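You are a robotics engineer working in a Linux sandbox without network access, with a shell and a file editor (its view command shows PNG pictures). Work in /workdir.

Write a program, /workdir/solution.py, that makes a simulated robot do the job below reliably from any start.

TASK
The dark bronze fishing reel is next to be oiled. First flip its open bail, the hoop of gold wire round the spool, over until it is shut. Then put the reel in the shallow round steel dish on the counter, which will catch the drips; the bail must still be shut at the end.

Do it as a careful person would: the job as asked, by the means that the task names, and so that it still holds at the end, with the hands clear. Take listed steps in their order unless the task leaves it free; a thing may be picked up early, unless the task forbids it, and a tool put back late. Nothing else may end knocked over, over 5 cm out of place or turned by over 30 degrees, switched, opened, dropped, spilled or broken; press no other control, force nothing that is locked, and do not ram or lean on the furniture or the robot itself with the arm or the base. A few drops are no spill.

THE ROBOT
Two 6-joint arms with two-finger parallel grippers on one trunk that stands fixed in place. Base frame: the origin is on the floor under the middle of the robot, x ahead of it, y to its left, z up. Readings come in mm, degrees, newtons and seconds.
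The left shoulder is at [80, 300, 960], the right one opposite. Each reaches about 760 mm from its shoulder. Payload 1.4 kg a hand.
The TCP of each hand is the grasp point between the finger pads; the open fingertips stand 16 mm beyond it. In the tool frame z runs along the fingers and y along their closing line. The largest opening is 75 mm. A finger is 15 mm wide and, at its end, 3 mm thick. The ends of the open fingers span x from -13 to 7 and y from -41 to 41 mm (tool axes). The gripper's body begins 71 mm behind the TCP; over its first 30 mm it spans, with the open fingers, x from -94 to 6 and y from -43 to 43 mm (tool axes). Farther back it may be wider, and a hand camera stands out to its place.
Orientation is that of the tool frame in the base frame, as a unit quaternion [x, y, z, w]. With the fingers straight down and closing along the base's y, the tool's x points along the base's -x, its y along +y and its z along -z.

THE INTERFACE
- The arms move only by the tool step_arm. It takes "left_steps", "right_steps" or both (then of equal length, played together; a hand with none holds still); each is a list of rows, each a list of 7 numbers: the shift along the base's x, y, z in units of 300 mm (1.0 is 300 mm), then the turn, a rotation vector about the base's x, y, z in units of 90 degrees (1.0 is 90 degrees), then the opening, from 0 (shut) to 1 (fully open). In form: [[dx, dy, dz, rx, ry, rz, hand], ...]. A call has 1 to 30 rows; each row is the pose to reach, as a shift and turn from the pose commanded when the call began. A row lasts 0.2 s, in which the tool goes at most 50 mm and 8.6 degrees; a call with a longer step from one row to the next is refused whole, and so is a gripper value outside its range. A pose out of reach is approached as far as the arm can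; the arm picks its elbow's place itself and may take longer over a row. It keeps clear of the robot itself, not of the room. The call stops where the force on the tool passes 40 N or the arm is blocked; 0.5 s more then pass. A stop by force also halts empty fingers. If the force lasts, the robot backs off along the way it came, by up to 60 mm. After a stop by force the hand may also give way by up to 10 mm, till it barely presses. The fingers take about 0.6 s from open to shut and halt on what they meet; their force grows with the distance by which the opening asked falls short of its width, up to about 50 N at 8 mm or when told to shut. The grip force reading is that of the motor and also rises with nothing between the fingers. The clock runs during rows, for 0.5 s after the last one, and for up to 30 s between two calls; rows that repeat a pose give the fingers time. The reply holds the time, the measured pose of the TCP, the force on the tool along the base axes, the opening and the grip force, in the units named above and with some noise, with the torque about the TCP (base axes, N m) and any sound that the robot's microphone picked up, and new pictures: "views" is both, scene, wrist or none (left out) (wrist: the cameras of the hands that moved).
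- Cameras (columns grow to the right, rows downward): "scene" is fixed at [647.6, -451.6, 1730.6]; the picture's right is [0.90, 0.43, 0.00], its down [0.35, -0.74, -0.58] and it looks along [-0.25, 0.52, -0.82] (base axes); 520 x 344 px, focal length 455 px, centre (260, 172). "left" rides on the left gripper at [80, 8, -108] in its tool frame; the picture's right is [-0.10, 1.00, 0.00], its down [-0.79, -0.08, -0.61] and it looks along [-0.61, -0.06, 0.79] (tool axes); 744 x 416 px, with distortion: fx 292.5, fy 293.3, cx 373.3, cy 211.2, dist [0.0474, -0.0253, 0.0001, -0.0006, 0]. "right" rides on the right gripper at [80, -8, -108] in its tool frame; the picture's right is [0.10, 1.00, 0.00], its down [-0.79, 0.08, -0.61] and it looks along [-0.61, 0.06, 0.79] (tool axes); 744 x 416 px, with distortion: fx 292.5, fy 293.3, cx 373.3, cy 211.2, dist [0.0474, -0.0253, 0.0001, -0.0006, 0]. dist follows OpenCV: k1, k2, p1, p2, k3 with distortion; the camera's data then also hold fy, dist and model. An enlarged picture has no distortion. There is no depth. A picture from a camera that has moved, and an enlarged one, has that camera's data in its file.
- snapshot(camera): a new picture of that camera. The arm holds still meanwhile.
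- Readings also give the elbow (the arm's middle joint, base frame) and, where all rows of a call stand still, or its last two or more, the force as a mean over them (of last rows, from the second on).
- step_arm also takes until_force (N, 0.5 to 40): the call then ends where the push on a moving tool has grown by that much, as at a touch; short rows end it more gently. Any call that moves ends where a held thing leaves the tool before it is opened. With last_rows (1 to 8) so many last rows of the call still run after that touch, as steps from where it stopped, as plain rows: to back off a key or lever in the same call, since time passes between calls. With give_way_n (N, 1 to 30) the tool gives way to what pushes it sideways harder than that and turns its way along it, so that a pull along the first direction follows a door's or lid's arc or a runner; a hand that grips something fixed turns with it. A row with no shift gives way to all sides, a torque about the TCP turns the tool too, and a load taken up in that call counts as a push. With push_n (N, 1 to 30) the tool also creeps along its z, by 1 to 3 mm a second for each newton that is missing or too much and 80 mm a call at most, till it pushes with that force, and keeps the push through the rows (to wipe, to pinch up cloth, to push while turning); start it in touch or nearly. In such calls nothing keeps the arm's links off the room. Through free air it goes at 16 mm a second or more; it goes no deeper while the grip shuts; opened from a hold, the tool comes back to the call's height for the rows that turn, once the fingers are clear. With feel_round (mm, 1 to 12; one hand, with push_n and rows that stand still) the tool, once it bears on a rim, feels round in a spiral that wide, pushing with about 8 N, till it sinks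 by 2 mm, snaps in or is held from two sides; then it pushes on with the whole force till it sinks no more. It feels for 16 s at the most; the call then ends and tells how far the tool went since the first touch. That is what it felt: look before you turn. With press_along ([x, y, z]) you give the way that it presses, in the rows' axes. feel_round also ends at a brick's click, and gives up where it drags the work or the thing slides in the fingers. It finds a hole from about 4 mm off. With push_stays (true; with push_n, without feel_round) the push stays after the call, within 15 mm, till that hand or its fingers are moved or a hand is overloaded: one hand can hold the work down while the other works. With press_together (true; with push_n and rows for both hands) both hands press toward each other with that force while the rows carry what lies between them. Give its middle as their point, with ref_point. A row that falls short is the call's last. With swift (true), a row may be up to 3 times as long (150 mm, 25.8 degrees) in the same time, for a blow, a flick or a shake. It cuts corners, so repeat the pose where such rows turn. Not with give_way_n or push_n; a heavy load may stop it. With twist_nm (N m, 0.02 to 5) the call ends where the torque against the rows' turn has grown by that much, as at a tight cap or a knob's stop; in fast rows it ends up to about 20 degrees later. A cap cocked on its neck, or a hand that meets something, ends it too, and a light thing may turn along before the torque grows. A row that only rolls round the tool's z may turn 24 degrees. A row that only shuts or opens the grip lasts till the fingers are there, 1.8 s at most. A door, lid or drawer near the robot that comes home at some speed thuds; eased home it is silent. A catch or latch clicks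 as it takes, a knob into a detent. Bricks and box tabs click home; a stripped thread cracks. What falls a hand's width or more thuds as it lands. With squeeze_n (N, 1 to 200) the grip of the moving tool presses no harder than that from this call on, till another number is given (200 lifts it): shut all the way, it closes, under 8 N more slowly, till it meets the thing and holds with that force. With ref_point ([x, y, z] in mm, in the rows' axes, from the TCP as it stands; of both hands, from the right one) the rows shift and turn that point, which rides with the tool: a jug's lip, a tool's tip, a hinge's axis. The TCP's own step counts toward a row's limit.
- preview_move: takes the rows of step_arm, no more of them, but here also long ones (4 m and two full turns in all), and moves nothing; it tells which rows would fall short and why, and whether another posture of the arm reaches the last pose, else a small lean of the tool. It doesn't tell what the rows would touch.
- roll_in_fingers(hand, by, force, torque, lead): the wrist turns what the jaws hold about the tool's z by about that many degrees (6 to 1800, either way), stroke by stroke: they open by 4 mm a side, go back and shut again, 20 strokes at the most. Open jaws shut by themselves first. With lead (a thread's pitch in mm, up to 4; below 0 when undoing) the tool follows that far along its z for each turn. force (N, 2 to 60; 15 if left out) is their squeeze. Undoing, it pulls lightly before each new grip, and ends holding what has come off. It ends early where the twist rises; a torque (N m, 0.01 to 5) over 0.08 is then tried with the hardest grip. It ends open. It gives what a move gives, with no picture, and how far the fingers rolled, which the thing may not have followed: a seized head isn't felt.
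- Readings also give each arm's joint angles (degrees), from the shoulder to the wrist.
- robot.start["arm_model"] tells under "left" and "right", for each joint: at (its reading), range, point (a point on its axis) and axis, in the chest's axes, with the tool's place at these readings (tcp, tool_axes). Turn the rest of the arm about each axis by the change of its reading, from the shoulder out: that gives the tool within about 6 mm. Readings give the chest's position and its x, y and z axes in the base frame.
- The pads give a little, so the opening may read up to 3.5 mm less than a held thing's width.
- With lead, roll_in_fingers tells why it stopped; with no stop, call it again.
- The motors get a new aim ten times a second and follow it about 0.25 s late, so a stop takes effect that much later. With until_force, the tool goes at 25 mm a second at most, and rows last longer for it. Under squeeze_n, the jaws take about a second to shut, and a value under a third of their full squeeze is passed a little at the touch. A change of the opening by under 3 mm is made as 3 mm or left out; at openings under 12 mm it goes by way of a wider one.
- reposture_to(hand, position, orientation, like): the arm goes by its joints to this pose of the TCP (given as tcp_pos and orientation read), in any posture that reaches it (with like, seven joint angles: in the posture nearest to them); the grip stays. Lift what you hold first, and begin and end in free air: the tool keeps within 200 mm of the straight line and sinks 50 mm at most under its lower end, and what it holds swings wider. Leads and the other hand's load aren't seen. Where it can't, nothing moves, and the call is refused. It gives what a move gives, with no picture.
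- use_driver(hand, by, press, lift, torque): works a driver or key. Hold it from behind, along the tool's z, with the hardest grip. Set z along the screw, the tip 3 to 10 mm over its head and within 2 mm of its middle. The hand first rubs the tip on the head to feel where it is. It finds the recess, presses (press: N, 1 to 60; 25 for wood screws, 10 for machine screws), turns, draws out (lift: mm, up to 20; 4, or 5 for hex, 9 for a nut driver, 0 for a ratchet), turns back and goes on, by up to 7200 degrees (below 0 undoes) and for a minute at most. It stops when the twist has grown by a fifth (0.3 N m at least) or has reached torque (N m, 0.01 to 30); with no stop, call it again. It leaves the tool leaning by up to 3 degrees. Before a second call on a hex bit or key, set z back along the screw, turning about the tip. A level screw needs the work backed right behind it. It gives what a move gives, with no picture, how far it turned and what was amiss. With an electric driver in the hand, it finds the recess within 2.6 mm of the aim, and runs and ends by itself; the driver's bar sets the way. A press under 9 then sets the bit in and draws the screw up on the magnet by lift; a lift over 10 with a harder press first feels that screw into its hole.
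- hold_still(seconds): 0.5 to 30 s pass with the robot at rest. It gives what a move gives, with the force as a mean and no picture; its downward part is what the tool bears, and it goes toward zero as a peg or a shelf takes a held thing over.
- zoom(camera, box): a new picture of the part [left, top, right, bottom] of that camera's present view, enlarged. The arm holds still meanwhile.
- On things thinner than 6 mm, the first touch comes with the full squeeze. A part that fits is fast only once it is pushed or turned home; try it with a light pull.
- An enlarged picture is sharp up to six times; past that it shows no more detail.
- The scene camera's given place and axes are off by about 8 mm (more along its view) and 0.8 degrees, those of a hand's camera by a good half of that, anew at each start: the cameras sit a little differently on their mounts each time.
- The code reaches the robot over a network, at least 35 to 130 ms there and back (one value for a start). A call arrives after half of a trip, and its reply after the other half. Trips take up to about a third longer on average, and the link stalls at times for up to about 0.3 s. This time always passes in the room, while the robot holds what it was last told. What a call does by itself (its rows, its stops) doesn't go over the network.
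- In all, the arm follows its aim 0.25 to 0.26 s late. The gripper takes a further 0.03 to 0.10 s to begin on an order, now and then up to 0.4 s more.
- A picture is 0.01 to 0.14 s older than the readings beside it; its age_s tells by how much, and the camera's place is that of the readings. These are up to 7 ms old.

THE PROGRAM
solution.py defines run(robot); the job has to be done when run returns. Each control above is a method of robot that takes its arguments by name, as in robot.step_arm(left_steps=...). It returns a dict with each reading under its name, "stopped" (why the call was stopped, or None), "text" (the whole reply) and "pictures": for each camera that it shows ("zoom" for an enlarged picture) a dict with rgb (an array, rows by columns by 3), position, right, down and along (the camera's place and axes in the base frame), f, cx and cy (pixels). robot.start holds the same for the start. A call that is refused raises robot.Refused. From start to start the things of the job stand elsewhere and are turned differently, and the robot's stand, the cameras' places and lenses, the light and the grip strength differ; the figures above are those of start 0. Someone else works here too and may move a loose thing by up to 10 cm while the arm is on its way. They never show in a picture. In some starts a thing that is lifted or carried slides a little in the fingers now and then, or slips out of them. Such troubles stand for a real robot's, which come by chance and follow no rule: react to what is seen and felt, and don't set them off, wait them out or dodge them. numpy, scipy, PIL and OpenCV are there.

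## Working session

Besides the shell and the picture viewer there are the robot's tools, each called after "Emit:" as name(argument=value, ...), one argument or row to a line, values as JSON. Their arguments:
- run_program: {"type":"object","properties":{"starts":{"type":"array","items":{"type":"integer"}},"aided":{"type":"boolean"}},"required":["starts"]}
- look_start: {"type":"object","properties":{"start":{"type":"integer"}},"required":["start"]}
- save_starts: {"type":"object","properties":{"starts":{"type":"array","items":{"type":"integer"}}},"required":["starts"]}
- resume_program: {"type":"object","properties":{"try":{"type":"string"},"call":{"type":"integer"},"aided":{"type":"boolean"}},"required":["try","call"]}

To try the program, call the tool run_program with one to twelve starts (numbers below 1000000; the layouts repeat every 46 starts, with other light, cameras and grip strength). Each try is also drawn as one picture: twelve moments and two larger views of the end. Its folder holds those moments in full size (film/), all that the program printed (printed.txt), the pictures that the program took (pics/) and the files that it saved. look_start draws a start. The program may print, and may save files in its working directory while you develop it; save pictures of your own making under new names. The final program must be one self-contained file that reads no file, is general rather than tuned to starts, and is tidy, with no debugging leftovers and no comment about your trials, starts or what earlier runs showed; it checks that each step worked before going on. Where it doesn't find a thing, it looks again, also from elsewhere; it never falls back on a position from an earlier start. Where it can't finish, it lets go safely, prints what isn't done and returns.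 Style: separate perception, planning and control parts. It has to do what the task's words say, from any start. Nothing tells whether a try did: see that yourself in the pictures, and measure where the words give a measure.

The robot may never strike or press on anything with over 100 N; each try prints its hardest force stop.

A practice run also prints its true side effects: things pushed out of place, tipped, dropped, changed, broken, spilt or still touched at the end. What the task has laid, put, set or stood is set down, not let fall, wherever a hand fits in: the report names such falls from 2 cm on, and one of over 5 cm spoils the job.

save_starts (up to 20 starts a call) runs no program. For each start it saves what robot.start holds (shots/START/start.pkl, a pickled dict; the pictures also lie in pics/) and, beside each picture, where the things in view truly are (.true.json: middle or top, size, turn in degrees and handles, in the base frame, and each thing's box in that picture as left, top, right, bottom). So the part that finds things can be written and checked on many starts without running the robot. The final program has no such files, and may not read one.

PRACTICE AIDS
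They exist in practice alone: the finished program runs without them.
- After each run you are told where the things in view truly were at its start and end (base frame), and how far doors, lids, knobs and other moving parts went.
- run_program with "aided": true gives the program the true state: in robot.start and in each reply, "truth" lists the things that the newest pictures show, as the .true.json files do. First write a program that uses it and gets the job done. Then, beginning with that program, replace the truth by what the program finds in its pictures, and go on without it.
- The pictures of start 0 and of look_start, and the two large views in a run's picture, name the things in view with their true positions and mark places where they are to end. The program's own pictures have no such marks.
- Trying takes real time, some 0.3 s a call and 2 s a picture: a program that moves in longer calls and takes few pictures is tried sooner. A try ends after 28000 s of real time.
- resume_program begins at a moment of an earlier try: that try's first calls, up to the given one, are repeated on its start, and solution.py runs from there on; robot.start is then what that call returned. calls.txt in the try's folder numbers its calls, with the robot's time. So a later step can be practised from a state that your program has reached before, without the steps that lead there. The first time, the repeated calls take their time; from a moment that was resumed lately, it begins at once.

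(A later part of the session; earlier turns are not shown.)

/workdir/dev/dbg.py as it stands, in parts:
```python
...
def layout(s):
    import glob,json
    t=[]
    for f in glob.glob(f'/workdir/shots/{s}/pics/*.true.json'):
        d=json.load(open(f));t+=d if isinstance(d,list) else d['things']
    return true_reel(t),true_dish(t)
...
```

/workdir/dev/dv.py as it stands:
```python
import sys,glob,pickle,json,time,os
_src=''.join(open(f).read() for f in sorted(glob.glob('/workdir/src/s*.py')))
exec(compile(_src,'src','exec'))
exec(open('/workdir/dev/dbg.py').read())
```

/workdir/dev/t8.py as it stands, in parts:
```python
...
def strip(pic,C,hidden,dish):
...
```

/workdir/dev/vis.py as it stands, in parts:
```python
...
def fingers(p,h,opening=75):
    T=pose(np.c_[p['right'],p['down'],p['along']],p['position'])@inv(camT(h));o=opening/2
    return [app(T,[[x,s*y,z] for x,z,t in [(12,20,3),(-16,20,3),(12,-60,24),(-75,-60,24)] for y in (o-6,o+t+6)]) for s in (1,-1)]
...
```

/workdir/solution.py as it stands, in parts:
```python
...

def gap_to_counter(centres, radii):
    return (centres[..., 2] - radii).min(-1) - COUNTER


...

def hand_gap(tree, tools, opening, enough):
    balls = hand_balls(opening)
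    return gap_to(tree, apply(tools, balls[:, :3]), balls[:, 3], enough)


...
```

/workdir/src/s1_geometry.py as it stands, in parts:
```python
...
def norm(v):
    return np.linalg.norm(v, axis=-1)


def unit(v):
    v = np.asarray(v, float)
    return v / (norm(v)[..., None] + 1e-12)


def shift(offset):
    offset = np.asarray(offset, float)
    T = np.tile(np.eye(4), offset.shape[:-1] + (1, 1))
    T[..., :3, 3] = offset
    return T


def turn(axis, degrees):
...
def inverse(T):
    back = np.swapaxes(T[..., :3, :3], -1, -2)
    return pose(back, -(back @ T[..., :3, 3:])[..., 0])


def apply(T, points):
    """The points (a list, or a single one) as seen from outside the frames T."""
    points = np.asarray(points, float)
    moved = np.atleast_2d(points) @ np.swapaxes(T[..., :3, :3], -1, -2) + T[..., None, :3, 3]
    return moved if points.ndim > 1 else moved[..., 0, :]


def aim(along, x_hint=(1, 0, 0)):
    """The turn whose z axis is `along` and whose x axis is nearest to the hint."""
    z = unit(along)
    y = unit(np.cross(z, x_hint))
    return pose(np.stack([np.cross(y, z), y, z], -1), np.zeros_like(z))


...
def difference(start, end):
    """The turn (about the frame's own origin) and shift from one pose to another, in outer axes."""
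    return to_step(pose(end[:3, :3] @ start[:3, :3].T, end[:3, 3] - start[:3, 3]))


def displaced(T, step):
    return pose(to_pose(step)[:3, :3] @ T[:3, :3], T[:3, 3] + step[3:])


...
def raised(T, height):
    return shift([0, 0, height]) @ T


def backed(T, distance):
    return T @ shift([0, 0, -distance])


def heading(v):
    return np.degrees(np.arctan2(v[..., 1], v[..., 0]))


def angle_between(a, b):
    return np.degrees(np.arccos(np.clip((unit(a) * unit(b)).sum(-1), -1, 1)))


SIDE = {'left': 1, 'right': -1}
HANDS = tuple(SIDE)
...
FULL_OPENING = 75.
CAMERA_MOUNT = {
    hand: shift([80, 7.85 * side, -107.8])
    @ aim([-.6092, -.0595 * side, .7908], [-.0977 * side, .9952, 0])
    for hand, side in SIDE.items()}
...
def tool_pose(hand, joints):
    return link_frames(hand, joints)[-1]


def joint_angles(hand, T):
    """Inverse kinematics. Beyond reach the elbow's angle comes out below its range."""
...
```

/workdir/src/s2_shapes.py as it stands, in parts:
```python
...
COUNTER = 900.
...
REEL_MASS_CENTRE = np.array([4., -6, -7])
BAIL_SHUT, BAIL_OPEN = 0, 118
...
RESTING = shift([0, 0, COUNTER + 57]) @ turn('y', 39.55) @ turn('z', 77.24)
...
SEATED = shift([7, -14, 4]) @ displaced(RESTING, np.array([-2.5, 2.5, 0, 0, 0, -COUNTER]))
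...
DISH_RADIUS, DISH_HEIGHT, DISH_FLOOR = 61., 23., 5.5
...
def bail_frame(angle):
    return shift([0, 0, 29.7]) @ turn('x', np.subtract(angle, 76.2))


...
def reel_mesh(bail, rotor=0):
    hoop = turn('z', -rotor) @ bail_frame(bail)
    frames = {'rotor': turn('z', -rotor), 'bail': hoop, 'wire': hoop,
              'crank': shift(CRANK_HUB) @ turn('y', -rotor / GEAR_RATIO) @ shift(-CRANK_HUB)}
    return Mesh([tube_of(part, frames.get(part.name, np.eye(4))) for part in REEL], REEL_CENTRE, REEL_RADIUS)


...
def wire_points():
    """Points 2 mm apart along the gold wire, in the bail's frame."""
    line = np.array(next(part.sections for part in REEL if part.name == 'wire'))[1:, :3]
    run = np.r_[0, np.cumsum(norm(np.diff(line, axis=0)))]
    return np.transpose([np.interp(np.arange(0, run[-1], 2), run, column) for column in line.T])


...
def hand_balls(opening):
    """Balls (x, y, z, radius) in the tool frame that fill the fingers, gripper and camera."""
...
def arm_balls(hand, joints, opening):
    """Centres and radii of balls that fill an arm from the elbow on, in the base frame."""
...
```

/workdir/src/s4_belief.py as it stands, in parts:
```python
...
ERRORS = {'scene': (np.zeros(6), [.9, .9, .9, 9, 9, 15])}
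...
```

```bash
cd /workdir; cp src/s6_plan.py dev/s6_old.py; cat > src/s6_plan.py <<'E'


# ======================================================================================
# Planning: free space
# ======================================================================================

# What the planner knows: the poses of reel and dish, the angles of bail and rotor, the
# front and back of the counter's plain strip, and the errors of each arm's joint readings.
World = namedtuple('World', 'reel bail rotor dish strip offsets')

PLAN_MIN = np.array([-100., -70, 28, -82, -82, -112])
PLAN_MAX = np.array([100., 100, 160, 82, 82, 112])
PARKED = {hand: np.array([25. * side, -25, 80, 70, 0, 0]) for hand, side in SIDE.items()}
CLUTTER = ((70, 30), (125, 120))  # how far behind the strip other things may lie, and how high
FAR = 60.


def strain(world, hand, joints):
    """Grows as the joints near their limits, and is infinite beyond them."""
    read = joints - world.offsets[hand]
    room = np.minimum(read - PLAN_MIN, PLAN_MAX - read)
    return np.where(room.min(-1) < 0, np.inf, (np.maximum(0, 1 - room / 20) ** 2).sum(-1))


def thinned(points, spacing):
    return points[np.unique(np.round(points / spacing), axis=0, return_index=True)[1]]


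@functools.lru_cache(64)
def reel_tree(bail, rotor):
    return cKDTree(thinned(reel_mesh(bail, rotor).points, 2.5))


def gap_to(tree, centres, radii, enough=FAR):
    distances = tree.query(centres, distance_upper_bound=enough + np.max(radii))[0]
    return np.minimum((distances - radii).min(-1), enough)


def hand_gap(tree, tools):
    """How far a hand with these poses in the reel's frame stays from it, open and shut."""
    def gap(opening):
        balls = hand_balls(opening)
        return gap_to(tree, apply(tools, balls[:, :3]), balls[:, 3], 10)
    return gap


def gap_to_counter(centres, radii):
    return (centres[..., 2] - radii).min(-1) - COUNTER


def gap_to_dish(world, centres, radii):
    local = centres - world.dish[:3, 3]
    outside = np.maximum(0, [norm(local[..., :2]) - DISH_RADIUS, local[..., 2] - DISH_HEIGHT])
    return (np.hypot(*outside) - radii).min(-1)


def gap_to_clutter(world, centres, radii):
    gaps = [np.maximum(world.strip[1] + behind - centres[..., 0], centres[..., 2] - COUNTER - height)
            for behind, height in CLUTTER]
    return (np.min(gaps, 0) - radii).min(-1)


def arm_gap(world, hand, joints, opening=FULL_OPENING):
    """How far the arm in these postures stays from the counter and all that lies on it."""
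    centres, radii = arm_balls(hand, joints, opening)
    gaps = [gap_to_counter(centres, radii), gap_to_dish(world, centres, radii), gap_to_clutter(world, centres, radii)]
    if world.reel is not None:
        gaps.append(gap_to(reel_tree(world.bail, world.rotor), apply(inverse(world.reel), centres), radii))
    return np.min(gaps, 0)


def can_pass(world, hand, tools, opening, gap):
    """Whether the arm reaches all these poses and keeps that far from everything but the reel."""
    joints = joint_angles(hand, np.asarray(tools))
    return (np.isfinite(strain(world, hand, joints)).all()
            and arm_gap(world._replace(reel=None), hand, joints, opening).min() > gap)


def joint_line(start, end):
    return np.linspace(start, end, int(abs(end - start).max() / 2.5) + 2)


def route(world, hand, start, end):
    """Postures along a free way between two postures, or None."""
    def is_free(first, last):
        way = joint_line(first, last)
        gaps = arm_gap(world, hand, way)
        travelled = np.r_[0, np.cumsum(norm(np.diff(tool_pose(hand, way)[:, :3, 3], axis=0)))]
        wanted = np.minimum(gaps[0] - 2 + travelled / 5, gaps[-1] - 2 + (travelled[-1] - travelled) / 5)
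        return (gaps >= np.minimum(wanted, 30)).all()

    def exits(first, last):
        random = np.random.default_rng(0)
        stops = (first + (last - first) * random.uniform(0, .5, (300, 1)) + [0, -12, 0, 0, 0, 0]
                 + random.normal(0, 1, (300, 6)) * [6, 12, 18, 18, 12, 5])
        stops = stops[np.isfinite(strain(world, hand, stops))]
        stops = stops[arm_gap(world, hand, stops) > 45]
        stops = stops[np.argsort(norm(stops - first) + norm(stops - last))]
        return [first, *itertools.islice((stop for stop in stops if is_free(first, stop)), 12)]

    if is_free(start, end):
        return joint_line(start, end)
    pairs = itertools.product(exits(start, end), exits(end, start))
    for first, last in sorted(pairs, key=lambda pair: norm(np.diff([start, *pair, end], axis=0)).sum()):
        if is_free(first, last):
            return np.concatenate([joint_line(start, first), joint_line(first, last), joint_line(last, end)])
    return None


def share_in_view(hand, tools, points):
    """The share of the points that the hand's camera sees past its own open fingers."""
    local = apply(inverse(tools @ CAMERA_MOUNT[hand]), points)
    x, y = np.moveaxis(local[..., :2] / np.maximum(local[..., 2:], 1e-3), -1, 0)
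    behind_fingers = (y > 0) & (abs(abs(x) - .28 - .3 * y) < .05 + .35 * y)
    return ((abs(x) < 1.1) & (y > -.62) & (y < .4) & ~behind_fingers).mean(-1)


def viewpoints(world, hand, points, near, distance=220., gap=45.):
    """Postures near the given one, best first, from which the hand's camera sees the points."""
    random = np.random.default_rng(0)
    joints = near + random.normal(0, 1, (6000, 6)) * random.uniform(.3, 2, (6000, 1)) * [10, 15, 25, 20, 20, 20]
    joints = joints[np.isfinite(strain(world, hand, joints))]
    tools = tool_pose(hand, joints)
    sight = apply(tools, CAMERA_MOUNT[hand][:3, 3]) - points.mean(0)
    cost = (6 * (1 - share_in_view(hand, tools, points)) + abs(norm(sight) - distance) / 60
            + 4 * np.maximum(0, .5 - unit(sight)[:, 2]) + norm(joints - near) / 60 + strain(world, hand, joints))
    joints = joints[np.argsort(cost)[:400]]
    return joints[arm_gap(world, hand, joints) > gap]


# ======================================================================================
# Planning: flips, grasps and carries
# ======================================================================================

Flip = namedtuple('Flip', 'hand stroke')  # tool poses in the reel's frame
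Move = namedtuple('Move', 'hand grasp carry')  # the grasp is the tool's pose in the reel's frame
Carry = namedtuple('Carry', 'way target into_dish')  # poses of the reel

STAND_OFF = 55.  # from how far back the fingers go straight in
CARRY_HEIGHT = 36.  # of the reel's lowest point
MOVE_COST = 5.


def in_cone(random, count, half_angle):
    """Random turns whose z axes lie within a cone round z."""
    tilt = np.degrees(np.arccos(random.uniform(np.cos(np.radians(half_angle)), 1, count)))
    return turn('z', random.uniform(0, 360, count)) @ turn('y', tilt) @ turn('z', random.uniform(0, 360, count))


def room_for_hand(bail, rotor, tools, opening):
    """How far (up to 10 mm) a hand with these poses in the reel's frame stays from the reel."""
    balls = hand_balls(opening)
    return gap_to(reel_tree(bail, rotor), apply(tools, balls[:, :3]), balls[:, 3], 10)


def room_over_counter(tools, opening):
    balls = hand_balls(opening)
    return gap_to_counter(apply(tools, balls[:, :3]), balls[:, 3])


@functools.lru_cache(None)
def all_strokes(rotor):
    """Ways for the shut fingertips to push the wire past its dead point, and a cost for each.

    A way is five tool poses in the reel's frame, from behind the open wire to the stroke's end.
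    """
    count, random = 5000, np.random.default_rng(0)
    touch = random.choice(wire_points()[abs(wire_points()[:, 0]) < 35], count)
    inward = -unit(touch * [1.3, 0, 1])
    angles = np.linspace(BAIL_OPEN + np.degrees(17 / touch[:, 2]), 52, 5).T
    rolled = 90 + random.uniform(0, 1, (count, 1)) * (angles - 90)
    tools = bail_frame(rolled) @ (aim(inward) @ in_cone(random, count, 55))[:, None]
    tools[..., :3, 3] = (bail_frame(angles) @ shift(touch)[:, None])[..., :3, 3]
    slant = angle_between(tools[..., :3, 2], (bail_frame(angles)[..., :3, :3] @ inward[:, None, :, None])[..., 0])
    tools, slant = turn('z', -rotor) @ tools @ shift([2, 0, -8]), slant[:, 1:].max(1)
    gaps, keep = np.full(count, 10.), np.flatnonzero(slant < 55)
    for bail, stage, back in [(BAIL_OPEN, 0, 0), (BAIL_SHUT, 4, 0), (25, 4, 0), (30, 3, 0), (50, 2, 0), (60, 1, 0),
                              (BAIL_OPEN, 0, 20), (BAIL_SHUT, 4, 20), (BAIL_OPEN, 0, STAND_OFF),
                              (BAIL_SHUT, 4, STAND_OFF)]:
        opening = FULL_OPENING if back == STAND_OFF else 0
        gaps[keep] = np.minimum(gaps[keep], room_for_hand(bail, rotor, backed(tools[keep, stage], back), opening))
        keep = keep[gaps[keep] > 4]
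    cost = (slant / 45) ** 2 + (touch[:, 0] / 35) ** 2 + (10 - gaps) / 4
    return tools[keep], cost[keep]


def with_stand_offs(strokes):
    return np.concatenate([backed(strokes[..., :1, :, :], STAND_OFF), strokes,
                           backed(strokes[..., -1:, :, :], STAND_OFF)], -3)


def strokes_for(rotor, place):
    """The strokes, with their costs, that keep clear of the counter when the reel lies like this."""
    strokes, costs = all_strokes(4 * round(rotor / 4))
    ends = place @ with_stand_offs(strokes)[:, [0, 1, -2]]
    keep = (room_over_counter(ends, 0).min(1) > 10) & (room_over_counter(ends[:, 0], FULL_OPENING) > 12)
    return strokes[keep], costs[keep]


@functools.lru_cache(None)
def all_grasps(bail, rotor):
    """Tool poses in the reel's frame that hold the spool by its skirt or its lip, and their costs."""
    along, around, lean, roll = (grid.ravel() for grid in np.meshgrid(
        (14, 48), np.arange(0, 360, 10), (-90, -75, -60, -45, -30, -15, 0, 15), (0, 180)))
    tools = (shift(np.outer(along, [0, 0, 1])) @ turn('y', -90) @ turn('x', around) @ turn('y', lean)
             @ turn('z', roll) @ shift([7, 0, -2]))
    gaps = np.min([room_for_hand(bail, rotor, backed(tools, back), FULL_OPENING)
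                   for back in (0, 10, 20, 35, STAND_OFF)], 0)
    keep = (gaps > 3) & ((lean > -90) | (roll == 0))
    return tools[keep], (np.maximum(0, 8 - gaps[keep]) / 3) ** 2


def holding_cost(grasps, place):
    """Grows where the reel's weight would pivot it between the pads, or the hand nears the counter."""
    tools = place @ grasps
    lever = np.cross(apply(place, REEL_MASS_CENTRE) - tools[:, :3, 3], [0, 0, -1])
    lever = abs((lever * tools[:, :3, 1]).sum(1))
    room = room_over_counter(tools, FULL_OPENING)
    return np.where((lever < 12) & (room > 7), (lever / 9) ** 2 + np.maximum(0, 16 - room) / 8, np.inf)


def free_spots(world):
    """Poses in which the reel can be left on the plain strip, clear of the dish."""
    front, back = world.strip
    spots = shift([(x, y, 0) for x in np.arange(front + 45, back, 25) for y in range(-350, 351, 50)])
    spots = (spots[:, None] @ turn('z', range(0, 360, 15)) @ RESTING).reshape(-1, 4, 4)
    points = thinned(reel_mesh(world.bail, world.rotor).points, 14)
    supports = apply(spots, points[apply(RESTING, points)[:, 2] < COUNTER + 14])[..., 0]
    from_dish = norm(apply(spots, points)[..., :2] - world.dish[:2, 3]).min(1)
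    return spots[(supports.min(1) > front + 15) & (supports.max(1) < back + 25) & (from_dish > DISH_RADIUS + 30)]


def seats(world):
    return shift([*world.dish[:2, 3], COUNTER]) @ turn('z', range(0, 360, 10)) @ SEATED


def carry_ways(world, target):
    """The reel's poses from over where it is to over the target: turning the short way, then the long."""
    points = thinned(reel_mesh(world.bail, world.rotor).points, 5)
    step = difference(world.reel, target)
    for spin in (step[:3], step[:3] - 360 * unit(step[:3])):
        count = int(max(norm(step[3:]) / 20, norm(spin) / 6)) + 2
        way = np.array([displaced(world.reel, np.r_[spin, step[3:]] * share) for share in np.linspace(0, 1, count)])
        way[:, 2, 3] += CARRY_HEIGHT - gap_to_counter(apply(way, points), 0)
        if gap_to_clutter(world, apply(way, points), 0).min() > -15:
            yield way


class Planner:
    """Picks the next step: a flip, or a move into the dish or to a spot that brings it nearer.

    Each place that the reel could be put has a value: the cost of finishing the job from there.
    `whim` adds that much chance to the costs, so that what went wrong is not just repeated.
    """

    def __init__(self, world, whim):
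        self.world, self.whim, self.random = world, whim, np.random.default_rng(round(100 * whim))
        spots = free_spots(world)
        self.places = np.concatenate([spots, seats(world)])
        self.in_dish = np.arange(len(self.places)) >= len(spots)
        self.values = np.where(self.in_dish, 0, np.inf)
        self.allow_moves(BAIL_SHUT, 2)
        self.once_shut = (self.grasp_costs(BAIL_SHUT, world.reel[None], world.reel)[:, 0] + MOVE_COST
                          + (self.table + self.values).min(1)).min(initial=np.inf)
        if world.bail != BAIL_SHUT:
            self.values = np.where(self.in_dish, np.inf, self.values + self.flip_costs())
            self.allow_moves(BAIL_OPEN, 1)

    def grasp_costs(self, bail, places, attitude):
        """A row for each hand and grasp, a column for each place: the cost of holding the reel there."""
        grasps, costs = all_grasps(bail, self.world.rotor)
        costs = costs + holding_cost(grasps, RESTING)
        grasps, costs = grasps[np.isfinite(costs)], costs[np.isfinite(costs)]
        costs = (costs + np.maximum(0, holding_cost(grasps, attitude) - holding_cost(grasps, RESTING))) / 2
        self.options = list(itertools.product(HANDS, grasps))
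        tools = places @ grasps[:, None]
        return np.concatenate([costs[:, None] + self.handling_cost(hand, tools) for hand in HANDS])

    def handling_cost(self, hand, tools):
        cost = strain(self.world, hand, joint_angles(hand, tools))
        near = np.isfinite(cost)
        for other in (backed(tools[near], STAND_OFF), raised(tools[near], CARRY_HEIGHT)):
            cost[near] = np.maximum(cost[near], strain(self.world, hand, joint_angles(hand, other)))
        return 2 * cost

    def allow_moves(self, bail, count):
        """Lower the places' values by what this many more moves make possible."""
        self.table = self.grasp_costs(bail, self.places, RESTING)
        for _ in range(count):
            onward = (self.table + self.values).min(1, keepdims=True)
            self.values = np.minimum(self.values, (MOVE_COST + self.table + onward).min(0, initial=np.inf))

    def flip_costs(self):
        strokes, costs = strokes_for(self.world.rotor, RESTING)
        some = np.argsort(costs)[:len(costs) // 2:max(1, len(costs) // 80)]
        tools = self.places[:, None, None] @ with_stand_offs(strokes[some])[:, [0, 1, -2]]
        return np.min([costs[some] + 2 * strain(self.world, hand, joint_angles(hand, tools)).max(2)
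                       for hand in HANDS], 0).min(1, initial=np.inf)

    def ranked(self, costs, most):
        """The indices of the lowest finite costs."""
        order = np.argsort(costs + self.random.uniform(0, self.whim, len(costs)))[:most]
        return order[np.isfinite(costs[order])]

    def best_flip(self):
        world = self.world
        strokes, costs = strokes_for(world.rotor, world.reel)
        tools = world.reel @ with_stand_offs(strokes)
        costs = np.concatenate([costs + 2 * strain(world, hand, joint_angles(hand, tools)).max(1) for hand in HANDS])
        for index in self.ranked(costs, 200):
            hand, which = HANDS[index // len(strokes)], index % len(strokes)
            if can_pass(world, hand, tools[which], 0, 8) and can_pass(world, hand, tools[which, :1], FULL_OPENING, 10):
                return costs[index] + self.once_shut, Flip(hand, strokes[which])
        return np.inf, None

    def onward_costs(self, handling):
        """The cost of carrying the reel to each place, and of going on from there."""
        reel = self.world.reel
        turning = angle_between(self.places[:, :3, 2] * [1, 1, 0], reel[:3, 2] * [1, 1, 0])
        return handling + self.values + norm(self.places[:, :3, 3] - reel[:3, 3]) / 400 + turning / 150

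    def best_carry(self, hand, grasp, most=60):
        """Where to take the reel when it is held like this, and along which way."""
        world = self.world
        costs = self.onward_costs(self.handling_cost(hand, self.places @ grasp))
        for index in self.ranked(costs, most):
            target = self.places[index]
            if can_pass(world, hand, [target @ grasp, backed(target @ grasp, STAND_OFF)], FULL_OPENING, 3):
                for way in carry_ways(world, target):
                    if can_pass(world, hand, way @ grasp, FULL_OPENING, 8):
                        return costs[index], Carry(way, target, self.in_dish[index])
        return np.inf, None

    def best_move(self):
        world, best = self.world, (np.inf, None)
        picking = self.grasp_costs(world.bail, world.reel[None], world.reel)[:, 0] + MOVE_COST
        hopes = picking + self.onward_costs(self.table).min(1)
        for index in self.ranked(hopes, 40):
            hand, grasp = self.options[index]
            if hopes[index] >= best[0]:
                break
            if can_pass(world, hand, [backed(world.reel @ grasp, back) for back in (0, 25, STAND_OFF)], FULL_OPENING, 4):
                cost, carry = self.best_carry(hand, grasp, 15)
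                cost = max(cost + picking[index], hopes[index])
                if cost < best[0]:
                    best = cost, Move(hand, grasp, carry)
        return best

    def next_step(self):
        steps = [self.best_move()] + [self.best_flip()] * (self.world.bail != BAIL_SHUT)
        return min(steps, key=lambda entry: entry[0])
E
python3 - <<'E'
p='/workdir/src/s6_plan.py';s=open(p).read()
a=s.index('def hand_gap(');b=s.index('def gap_to_counter');s=s[:a]+s[b:]
s=s.replace("steps = [self.best_move()] + [self.best_flip()] * (self.world.bail != BAIL_SHUT)\n","steps = [self.best_move()] if self.world.bail == BAIL_SHUT else [self.best_flip(), self.best_move()]\n")
open(p,'w').write(s)
E
cat > dev/p1.py <<'E'
exec(open('/workdir/dev/dv.py').read())
FRONT=dict(enumerate([469,341,328,336,387,357,350,350,354,346,495,317,357,449,343,390,337,347,433,329,465,344,573,510,316,541,338,556,342,339,519,352,406,338,356,350,433,513,340,373,353,357,476,412,346,548]))
def world(s):
    Q,D=layout(s);Q=shift([*Q[:2,3],0])@turn('z',heading(Q[:3,2]))@RESTING
    return World(Q,118,0,shift(D),(FRONT[s],FRONT[s]+248),{h:ERRORS[h,'joints'][0] for h in HANDS})
def describe(w,st):
    T=w.reel@(st.stroke[0] if isinstance(st,Flip) else st.grasp);d=-T[:3,2]
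    az=(heading(d)-heading(w.reel[:3,2])+180)%360-180;s='%s(%d,%d'%(st.hand[0],az,np.degrees(np.arcsin(d[2])))
    if isinstance(st,Flip): return 'F'+s+')'
    return ('S' if apply(st.grasp,[-7,0,2])[2]<30 else 'L')+s+')->'+('dish' if st.carry.into_dish else '%d,%d,%d'%(*st.carry.target[:2,3],heading(st.carry.target[:3,2])))
def play(w):
    out=[];t=time.time()
    for k in range(6):
        c,st=Planner(w,0).next_step()
        if st is None or not np.isfinite(c): out.append('STUCK');break
        out.append('%.1f '%c+describe(w,st))
        if isinstance(st,Flip): w=w._replace(bail=0)
        elif st.carry.into_dish: break
        else: w=w._replace(reel=st.carry.target)
    return ' | '.join(out)+' %ds'%(time.time()-t)
if __name__=='__main__':
  for s in eval(sys.argv[1]):
    w=world(s);print(s,'%d,%d,%d'%(*w.reel[:2,3],heading(w.reel[:3,2])),play(w),flush=True)
E
python3 dev/p1.py "range(0,8,2)" & python3 dev/p1.py "[20,45,38]"; wait
```

```text
20 650,164,-89 7.2 Fl(-67,16) | 7.6 Ll(-64,18)->dish 13s
0 551,26,-26 10.8 Fr(-81,12) | STUCK 13s
45 620,166,-100 6.9 Fl(-60,6) | 6.9 Lr(-64,18)->dish 1s
2 436,65,-85 5.9 Fr(-34,9) | 5.9 Lr(-64,40)->dish 1s
38 572,-7,-95 5.8 Fr(-56,15) | 5.6 Lr(-64,40)->dish 1s
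4 477,139,115 6.0 Fl(14,6) | 6.3 Ll(55,31)->dish 1s
6 502,176,171 5.7 Fl(-33,20) | 6.2 Lr(61,37)->dish 1s
```

```bash
cd /workdir; wc -l src/*.py dev/x0.py dev/x2.py dev/p1.py dev/dbg.py; cat src/s1_geometry.py src/s2_shapes.py
```

```text
  161 src/s1_geometry.py
  236 src/s2_shapes.py
  220 src/s3_vision.py
  105 src/s4_belief.py
  164 src/s5_eyes.py
  343 src/s6_plan.py
   97 src/s7_control.py
   59 dev/x0.py
   37 dev/x2.py
   23 dev/p1.py
   34 dev/dbg.py
 1479 total
"""Flip the bail of the bronze fishing reel shut, then set the reel in the steel dish.

Units are millimetres and degrees. Poses are 4x4 matrices, stacked along leading axes
where many are handled at once. The file has five parts: geometry, the shapes of the
things, perception, planning, and control with the job itself at the end.
"""
import contextlib
import copy
import functools
import itertools
from collections import namedtuple

import cv2
import numpy as np
from scipy import fft, ndimage
from scipy.spatial import ConvexHull, cKDTree
from scipy.spatial.transform import Rotation

# ======================================================================================
# Geometry and kinematics
# ======================================================================================


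def norm(v):
    return np.linalg.norm(v, axis=-1)


def unit(v):
    v = np.asarray(v, float)
    return v / (norm(v)[..., None] + 1e-12)


def shift(offset):
    offset = np.asarray(offset, float)
    T = np.tile(np.eye(4), offset.shape[:-1] + (1, 1))
    T[..., :3, 3] = offset
    return T


def turn(axis, degrees):
    i = 'xyz'.index(axis)
    j, k = (i + 1) % 3, (i + 2) % 3
    angle = np.radians(degrees)
    T = np.tile(np.eye(4), np.shape(angle) + (1, 1))
    T[..., j, j] = T[..., k, k] = np.cos(angle)
    T[..., k, j], T[..., j, k] = np.sin(angle), -np.sin(angle)
    return T


def pose(rotation, position):
    T = shift(position)
    T[..., :3, :3] = rotation
    return T


def inverse(T):
    back = np.swapaxes(T[..., :3, :3], -1, -2)
    return pose(back, -(back @ T[..., :3, 3:])[..., 0])


def apply(T, points):
    """The points (a list, or a single one) as seen from outside the frames T."""
    points = np.asarray(points, float)
    moved = np.atleast_2d(points) @ np.swapaxes(T[..., :3, :3], -1, -2) + T[..., None, :3, 3]
    return moved if points.ndim > 1 else moved[..., 0, :]


def aim(along, x_hint=(1, 0, 0)):
    """The turn whose z axis is `along` and whose x axis is nearest to the hint."""
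    z = unit(along)
    y = unit(np.cross(z, x_hint))
    return pose(np.stack([np.cross(y, z), y, z], -1), np.zeros_like(z))


def to_pose(step):
    """A rotation vector and a shift, six numbers in all, as a pose."""
    return pose(Rotation.from_rotvec(step[:3], degrees=True).as_matrix(), step[3:])


def to_step(T):
    return np.r_[Rotation.from_matrix(T[:3, :3]).as_rotvec(degrees=True), T[:3, 3]]


def difference(start, end):
    """The turn (about the frame's own origin) and shift from one pose to another, in outer axes."""
    return to_step(pose(end[:3, :3] @ start[:3, :3].T, end[:3, 3] - start[:3, 3]))


def displaced(T, step):
    return pose(to_pose(step)[:3, :3] @ T[:3, :3], T[:3, 3] + step[3:])


def between(start, end, stride, swing):
    """Poses up to `end` on the straight way, at most `stride` mm and `swing` degrees apart."""
    step = difference(start, end)
    count = max(1, int(np.ceil(max(norm(step[3:]) / stride, norm(step[:3]) / swing))))
    return np.array([displaced(start, step * k / count) for k in range(1, count + 1)])


def raised(T, height):
    return shift([0, 0, height]) @ T


def backed(T, distance):
    return T @ shift([0, 0, -distance])


def heading(v):
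    return np.degrees(np.arctan2(v[..., 1], v[..., 0]))


def angle_between(a, b):
    return np.degrees(np.arccos(np.clip((unit(a) * unit(b)).sum(-1), -1, 1)))


SIDE = {'left': 1, 'right': -1}
HANDS = tuple(SIDE)
ARM_ROOT = {hand: np.array([60., 300 * side, 960]) for hand, side in SIDE.items()}
SHOULDER_OFFSET, UPPER_ARM, WRIST_LINK = 20., 264., 74.
FOREARM = np.array([-60., 0, 245])
WRIST_TO_TCP = np.array([44., 0, 166.3])
JOINT_MIN = np.array([-148., -88, 2, -88, -88, -118])
JOINT_MAX = np.array([148., 118, 175, 88, 88, 118])
FULL_OPENING = 75.
CAMERA_MOUNT = {
    hand: shift([80, 7.85 * side, -107.8])
    @ aim([-.6092, -.0595 * side, .7908], [-.0977 * side, .9952, 0])
    for hand, side in SIDE.items()}


def link_frames(hand, joints):
    """Frames at the shoulder, the elbow, the forearm's end, the wrist and the TCP."""
    q = np.moveaxis(np.asarray(joints, float), -1, 0)
    shoulder = shift(ARM_ROOT[hand]) @ turn('z', q[0]) @ shift([SHOULDER_OFFSET, 0, 0])
    elbow = shoulder @ turn('y', q[1]) @ shift([0, 0, UPPER_ARM])
    forearm = elbow @ turn('y', q[2]) @ shift(FOREARM)
    wrist = forearm @ turn('y', q[3]) @ shift([0, 0, WRIST_LINK])
    tcp = wrist @ turn('x', q[4]) @ turn('z', q[5]) @ shift(WRIST_TO_TCP)
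    return shoulder, elbow, forearm, wrist, tcp


def tool_pose(hand, joints):
    return link_frames(hand, joints)[-1]


def joint_angles(hand, T):
    """Inverse kinematics. Beyond reach the elbow's angle comes out below its range."""
    wrist = T[..., :3, 3] - T[..., :3, :3] @ WRIST_TO_TCP - ARM_ROOT[hand]
    yaw = heading(wrist)
    M = turn('z', -yaw) @ T
    pitch = np.arctan2(M[..., 0, 2], M[..., 2, 2]) % (2 * np.pi)
    out = norm(wrist[..., :2]) - SHOULDER_OFFSET - WRIST_LINK * np.sin(pitch)
    up = wrist[..., 2] - WRIST_LINK * np.cos(pitch)
    forearm = norm(FOREARM)
    cosine = (out ** 2 + up ** 2 - UPPER_ARM ** 2 - forearm ** 2) / (2 * UPPER_ARM * forearm)
    bend = np.where(cosine < 1, np.arccos(np.clip(cosine, -1, 1)), -.3)
    lift = np.arctan2(out, up) - np.arctan2(forearm * np.sin(bend), UPPER_ARM + forearm * np.cos(bend))
    elbow = bend + np.arctan2(-FOREARM[0], FOREARM[2])
    swing = np.arcsin(np.clip(-M[..., 1, 2], -1, 1))
    roll = np.arctan2(M[..., 1, 0], M[..., 1, 1])
    return np.degrees(np.stack([np.radians(yaw), lift, elbow, pitch - lift - elbow, swing, roll], -1))


# ======================================================================================
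# Shapes of the things
# ======================================================================================

COUNTER = 900.

# Look of each material: log brightness, red over green, green over blue, against the counter.
BACKGROUND, BLACK, BRONZE, STEEL, RED, GOLD, CHROME, DIAL, PAN, PAN_WALL, PAN_RIM = range(11)
TONES = np.array([[0, 0, 0], [-1.3, .08, .08], [-.9, .18, .32], [-.5, .1, .1], [-.9, .8, .25],
                  [-.4, .7, 1.6], [-.15, .05, .1], [-.8, .15, .22], [0, .05, .1], [-.35, .07, .14],
                  [.35, .05, .1]], np.float32)

# A part is a tube through sections (x, y, z, half width, half height, material that follows)
# that lie square to `axis` ('t': to the tube itself); `power` 2 is elliptic, more is boxier.
Part = namedtuple('Part', 'name axis power sides sections')

# The reel's frame: origin at the rotor, z along the spool, x along the stem, the crank at -y.
# The bail's parts are given from its hinge, with the hoop standing along z.
REEL = [
    Part('body', 'z', 3, 16, [
        (.7, 0, -68.5, 4.9, 2, BLACK), (1.1, 0, -66.1, 10.4, 7.7, BLACK),
        (2.9, 0, -62.4, 14.2, 11.1, BLACK), (3.8, 0, -51.9, 20, 13.4, BLACK),
        (3.5, 0, -40.2, 23.6, 13.5, BLACK), (4, 0, -28.1, 22.5, 14, BLACK),
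        (2.6, 0, -15.2, 18.2, 13.7, BLACK)]),
    Part('body', 'y', 2, 16, [
        (5.6, 13, -36.6, 11.5, 11.5, BLACK), (5.6, 18.8, -36.6, 9, 9, BLACK),
        (5.6, 19, -36.6, 7.6, 7.6, CHROME), (5.6, 24, -36.6, 6.5, 6.5, CHROME)]),
    Part('stem', 'x', 2.4, 16, [
        (25.5, 0, -32.8, 6.7, 12.3, BRONZE), (36, 0, -26.4, 5.5, 7.3, BRONZE),
        (50.2, 0, -22.4, 4.4, 5.4, BRONZE), (67.2, 0, -19.4, 4.3, 5.4, BRONZE),
        (84, 0, -17.8, 5.9, 8.5, BRONZE), (93.5, 0, -18, 7, 13.6, BRONZE)]),
    Part('foot', 'z', 3, 16, [
        (95.8, 0, -53.2, .6, 4.4, BRONZE), (95.3, 0, -44.7, 1.2, 7.3, BRONZE),
        (95, 0, -17.5, 2.4, 8.2, BRONZE), (95.4, 0, 10, 1.2, 7.1, BRONZE),
        (95.7, 0, 17.3, .6, 4, BRONZE)]),
    Part('switch', 'x', 2, 8, [(-28.4, 3.2, -22.6, 2.8, 2.8, BLACK), (-18.8, 0, -22.1, 3, 3, BLACK)]),
    Part('crank', 'y', 2, 16, [
        (5.6, -37.3, -36.6, 4.8, 4.8, CHROME), (5.6, -20.2, -36.6, 7.5, 7.5, BLACK),
        (5.6, -18.6, -36.6, 9.5, 9.5, BLACK), (5.6, -13, -36.6, 11, 11, BLACK)]),
    Part('crank', 'z', 2.4, 16, [
        (6, -36.2, -39.1, 3.6, 3, BRONZE), (4.5, -41.3, -29, 3.8, 3.8, BRONZE),
        (1, -51, -10.3, 4.3, 3.5, BRONZE), (-2.5, -60.4, 11.8, 4.3, 3.4, BRONZE),
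        (-3.9, -60, 20.7, 3.5, 1.5, BRONZE)]),
    Part('crank', 'y', 2, 16, [
        (-3.4, -103.8, 17.3, 4, 4, BLACK), (-3.4, -100.7, 17.3, 8.9, 8.9, BLACK),
        (-3.4, -92.5, 17.3, 9.7, 9.7, BLACK), (-3.4, -80, 17.3, 8.3, 8.3, BLACK),
        (-3.4, -72.3, 17.3, 6.6, 6.6, CHROME), (-3.4, -70, 17.3, 4.3, 4.3, CHROME),
        (-3.4, -61, 17.3, 4.6, 4.6, CHROME)]),
    Part('rotor', 'z', 2, 16, [
        (0, 0, -15, 20, 20, BRONZE), (0, 0, -11, 20, 20, BRONZE), (0, 0, -7.9, 25.9, 25.9, BRONZE),
        (0, 0, -3.2, 26.9, 26.9, BRONZE), (0, 0, 4.6, 19.7, 19.7, BRONZE)]),
    *[Part('rotor', 'z', 3, 16, [
        (24.6 * s, 0, -7, 7, 9.2, BRONZE), (30.6 * s, 0, -3, 5.2, 10.7, BRONZE),
        (35.9 * s, 0, 4.6, 3.1, 8.6, BRONZE), (35.7 * s, 0, 26.7, 2.7, 8.6, BRONZE),
        (35.7 * s, 0, 36.4, 2.2, 3.6, BRONZE)]) for s in (1, -1)],
    Part('spool', 'z', 2, 32, [
        (0, 0, z, r, r, material) for z, r, material in [
            (5, 28, STEEL), (6.6, 28, RED), (22.1, 28, STEEL), (28.8, 28, STEEL), (33.8, 19, STEEL),
            (45, 19, STEEL), (46.9, 28.3, RED), (48.6, 28.4, STEEL), (50.8, 28.8, STEEL),
            (53.7, 22.2, STEEL), (53.9, 20.2, DIAL), (57.2, 15, DIAL), (59, 5, DIAL)]]),
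    Part('spool', 'y', 2, 8, [
        (0, -17, 58.5, 1.5, 1.7, CHROME), (0, -10.7, 61.4, 2.8, 3.4, CHROME),
        (0, 0, 62.6, 3.2, 3.9, CHROME), (0, 10.7, 61.4, 2.8, 3.4, CHROME),
        (0, 17, 58.5, 1.5, 1.7, CHROME)]),
    Part('bail', 'x', 2, 12, [(40.8, 0, 0, 5, 5, CHROME), (43.8, 0, 0, 5, 5, CHROME)]),
    Part('bail', 'x', 2, 12, [(-43.9, 0, 0, 7, 7, CHROME), (-40.7, 0, 0, 7, 7, CHROME)]),
    Part('bail', 'z', 2, 12, [(-43, 0, 0, 1.5, 5, CHROME), (-50, 0, 23.6, 1.7, 4.5, CHROME)]),
    Part('bail', 'x', 2, 12, [
        (-55.1, 0, 24.4, 3.1, 3.1, CHROME), (-51.8, 0, 24.4, 5.5, 5.5, CHROME),
        (-46.1, 0, 24.4, 5.8, 5.8, CHROME), (-39, 0, 24.4, 5.4, 5.4, CHROME)]),
    Part('wire', 't', 2, 8, [(43.7, 0, 3, 2.2, 2.2, CHROME)] + [
        (x, 0, z, 1.1, 1.1, GOLD) for x, z in [
            (44, 11.9), (41.6, 25.4), (35.2, 38.2), (24.7, 48.7), (11.1, 55.1), (-3.2, 57),
            (-18.5, 54.3), (-33.1, 45), (-43.5, 30)]]),
]
REEL_CENTRE = np.array([12., -12, 0])
REEL_RADIUS = 112.
REEL_MASS_CENTRE = np.array([4., -6, -7])
BAIL_SHUT, BAIL_OPEN = 0, 118
CRANK_HUB, GEAR_RATIO = np.array([5.6, 0, -36.6]), 5.2
# How the reel lies on a flat top: on the rear of its body, the end of its foot and its crank.
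RESTING = shift([0, 0, COUNTER + 57]) @ turn('y', 39.55) @ turn('z', 77.24)
# How it lies in the dish, from the dish's middle: body on the floor, crank and stem over the rim.
SEATED = shift([7, -14, 4]) @ displaced(RESTING, np.array([-2.5, 2.5, 0, 0, 0, -COUNTER]))
SPOOL_WIDTH = 57.

DISH_RADIUS, DISH_HEIGHT, DISH_FLOOR = 61., 23., 5.5
DISH = [Part('dish', 'z', 2, 48, [
    (0, 0, z, r, r, material) for z, r, material in [
        (0, 47, PAN_WALL), (19, 55.5, PAN_WALL), (19.8, 60, PAN_WALL), (21.4, DISH_RADIUS, PAN_RIM),
        (DISH_HEIGHT, 59.8, PAN_RIM), (22, 56.5, PAN_RIM), (20.5, 54.7, PAN_WALL), (DISH_FLOOR, 47.8, PAN),
        (DISH_FLOOR, 1, PAN)]])]

# A finger's sections: z, back and front x, and its inner and outer face from half the opening.
FINGER = np.array([
    [16.8, -7.8, 3.9, .9, 3.2], [13, -11.3, 4.6, .9, 3.6], [0, -21.4, 4.5, .8, 6],
    [-12, -32.1, 5, 1.5, 7.8], [-25, -42.3, 5.4, 1.9, 12.8], [-40, -55, 4.8, 2.8, 20],
    [-55, -74, 8.5, 3.5, 21.7], [-63, -94, 8.6, 4, 21.7]])


def bail_frame(angle):
    return shift([0, 0, 29.7]) @ turn('x', np.subtract(angle, 76.2))


def rings_of(part):
    """The corners of each of a part's sections."""
    sections = np.array(part.sections)
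    angle = np.arange(part.sides) * 2 * np.pi / part.sides
    outline = np.stack([np.cos(angle), np.sin(angle)])
    outline *= (abs(outline) ** part.power).sum(0) ** (-1 / part.power) * (1 + 2.5 / part.sides ** 2)
    x, y, z = np.eye(3)
    if part.axis == 't':
        u, v = np.cross(y, unit(np.gradient(sections[:, :3], axis=0))), y
    else:
        u, v = {'x': (y, z), 'y': (-x, z), 'z': (x, y)}[part.axis]
    axes = np.stack([u * sections[:, 3:4], v * sections[:, 4:5]], 1)
    return sections[:, None, :3] + outline.T @ axes


class Mesh:
    """Closed tubes of quads, with points along all edges from which an outline is picked."""

    def __init__(self, tubes, centre, radius):
        self.centre, self.radius = np.array(centre, float), radius
        self.tubes = [(name, rings.reshape(-1, 3)) for name, rings, _ in tubes]
        corners, faces, edges, materials, names = [], [], [], [], []
        for name, rings, ring_materials in tubes:
            sides = rings.shape[1]
            lids = [np.tile(rings[end].mean(0), (1, sides, 1)) for end in (0, -1)]
            rings = np.concatenate([lids[0], rings, lids[1]])
            here = sum(map(len, corners)) + np.arange(len(rings) * sides).reshape(-1, sides)
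            face = sum(map(len, faces)) + np.arange(here.size - sides).reshape(-1, sides)
            beside, face_beside = np.roll(here, -1, 1), np.roll(face, -1, 1)
            corners.append(rings.reshape(-1, 3))
            faces.append(np.stack([here[:-1], beside[:-1], beside[1:], here[1:]], 2).reshape(-1, 4))
            edges.append(np.stack([here[1:-1], beside[1:-1], face[:-1], face[1:]], 2).reshape(-1, 4))
            edges.append(np.stack([beside[1:-2], beside[2:-1], face[1:-1], face_beside[1:-1]], 2).reshape(-1, 4))
            materials.append(np.repeat(ring_materials[:1] + ring_materials, sides))
            names.append(np.full(face.size, name))
        self.corners, self.faces, self.materials, edges, names = map(
            np.concatenate, (corners, faces, materials, edges, names))
        quads = self.corners[self.faces]
        self.normals = unit(np.cross(quads[:, 2] - quads[:, 0], quads[:, 3] - quads[:, 1]))
        self.middles = quads.mean(1)
        start, span = self.corners[edges[:, 0]], self.corners[edges[:, 1]] - self.corners[edges[:, 0]]
        counts = np.maximum(1, np.round(norm(span) / 2.5)).astype(int)
        share = np.concatenate([np.arange(count) + .5 for count in counts])
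        self.pieces = np.repeat(span / counts[:, None], counts, 0)
        self.points = np.repeat(start, counts, 0) + self.pieces * share[:, None]
        self.flanks = np.repeat(edges[:, 2:], counts, 0)
        self.seams = self.materials[self.flanks[:, 0]] != self.materials[self.flanks[:, 1]]
        self.names = names[self.flanks[:, 0]]

    def points_of(self, *names):
        return self.points[np.isin(self.names, names)]


def tube_of(part, frame=np.eye(4)):
    return part.name, apply(frame, rings_of(part)), [section[5] for section in part.sections]


@functools.lru_cache(64)
def reel_mesh(bail, rotor=0):
    hoop = turn('z', -rotor) @ bail_frame(bail)
    frames = {'rotor': turn('z', -rotor), 'bail': hoop, 'wire': hoop,
              'crank': shift(CRANK_HUB) @ turn('y', -rotor / GEAR_RATIO) @ shift(-CRANK_HUB)}
    return Mesh([tube_of(part, frames.get(part.name, np.eye(4))) for part in REEL], REEL_CENTRE, REEL_RADIUS)


@functools.lru_cache(None)
def wire_points():
    """Points 2 mm apart along the gold wire, in the bail's frame."""
    line = np.array(next(part.sections for part in REEL if part.name == 'wire'))[1:, :3]
    run = np.r_[0, np.cumsum(norm(np.diff(line, axis=0)))]
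    return np.transpose([np.interp(np.arange(0, run[-1], 2), run, column) for column in line.T])


def lying_poses(mesh):
    """The ways in which the reel may lie on the counter after a short fall, the usual one first."""
    planes = ConvexHull(mesh.corners - REEL_MASS_CENTRE).equations
    downs, heights = planes[:, :3], -planes[:, 3]
    stable = (((downs * heights[:, None]) @ downs.T - heights).max(1) < 1e-6) & (heights < 45)
    poses = [RESTING]
    for down, height in sorted(zip(downs[stable], heights[stable]), key=lambda entry: entry[0] @ RESTING[2, :3]):
        if all(angle_between(-down, known[2, :3]) > 15 for known in poses):
            poses.append(shift([0, 0, COUNTER + height]) @ inverse(aim(-down, (0, 0, 1))) @ shift(-REEL_MASS_CENTRE))
    return poses


@functools.lru_cache(None)
def dish_mesh():
    return Mesh([tube_of(part) for part in DISH], [0, 0, 12], 75.)


@functools.lru_cache(None)
def finger_mesh(opening):
    tubes = []
    for side in (1, -1):
        rings = [[(x, side * (opening / 2 + y), z)
                  for x, y in ((front, inner), (front, outer), (back, outer), (back, inner))][::-side]
                 for z, back, front, inner, outer in FINGER]
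        tubes.append(('finger', np.array(rings), [BLACK] * len(FINGER)))
    return Mesh(tubes, [0, 0, -20], 90.)


def block(xs, ys, zs, radius):
    return [(x, y, z, radius) for x in xs for y in ys for z in zs]


@functools.lru_cache(None)
def hand_balls(opening):
    """Balls (x, y, z, radius) in the tool frame that fill the fingers, gripper and camera."""
    balls = []
    for z in (14.5, 10, 5, 0, -6, -13, -21, -30, -41, -54):
        back, front, inner, outer = (np.interp(-z, -FINGER[:, 0], column) for column in FINGER.T[1:])
        radius = max(2., .55 * (outer - inner))
        count = int(np.ceil((front - back - 2 * radius) / max(5, 1.5 * radius))) + 1
        y = (opening + inner + outer) / 2
        balls += block(np.linspace(back + radius, front - radius, count), (y, -y), [z], radius)
    width = max(43, opening / 2 + 22) - 18
    balls += block(np.linspace(-76, -10, 4), np.linspace(-width, width, 4), [-83], 22)
    balls += block([-44], [0], (-115, -140, -166), 36)
    balls += block(np.linspace(0, 66, 5), [0], [-118], 15) + block([88], (-8, 8), [-116], 19)
    return np.array(balls)


def arm_balls(hand, joints, opening):
    """Centres and radii of balls that fill an arm from the elbow on, in the base frame."""
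    _, elbow, forearm, wrist, tcp = link_frames(hand, joints)
    groups = [(tcp, hand_balls(opening)),
              (wrist, np.array(block((-35, -70), [0], [0], 38) + block([-35], [0], [-40], 42))),
              (elbow, np.array([(*(FOREARM * share), 46) for share in np.linspace(0, 1, 6)]))]
    return (np.concatenate([apply(frame, balls[:, :3]) for frame, balls in groups], -2),
            np.concatenate([balls[:, 3] for _, balls in groups]))
```

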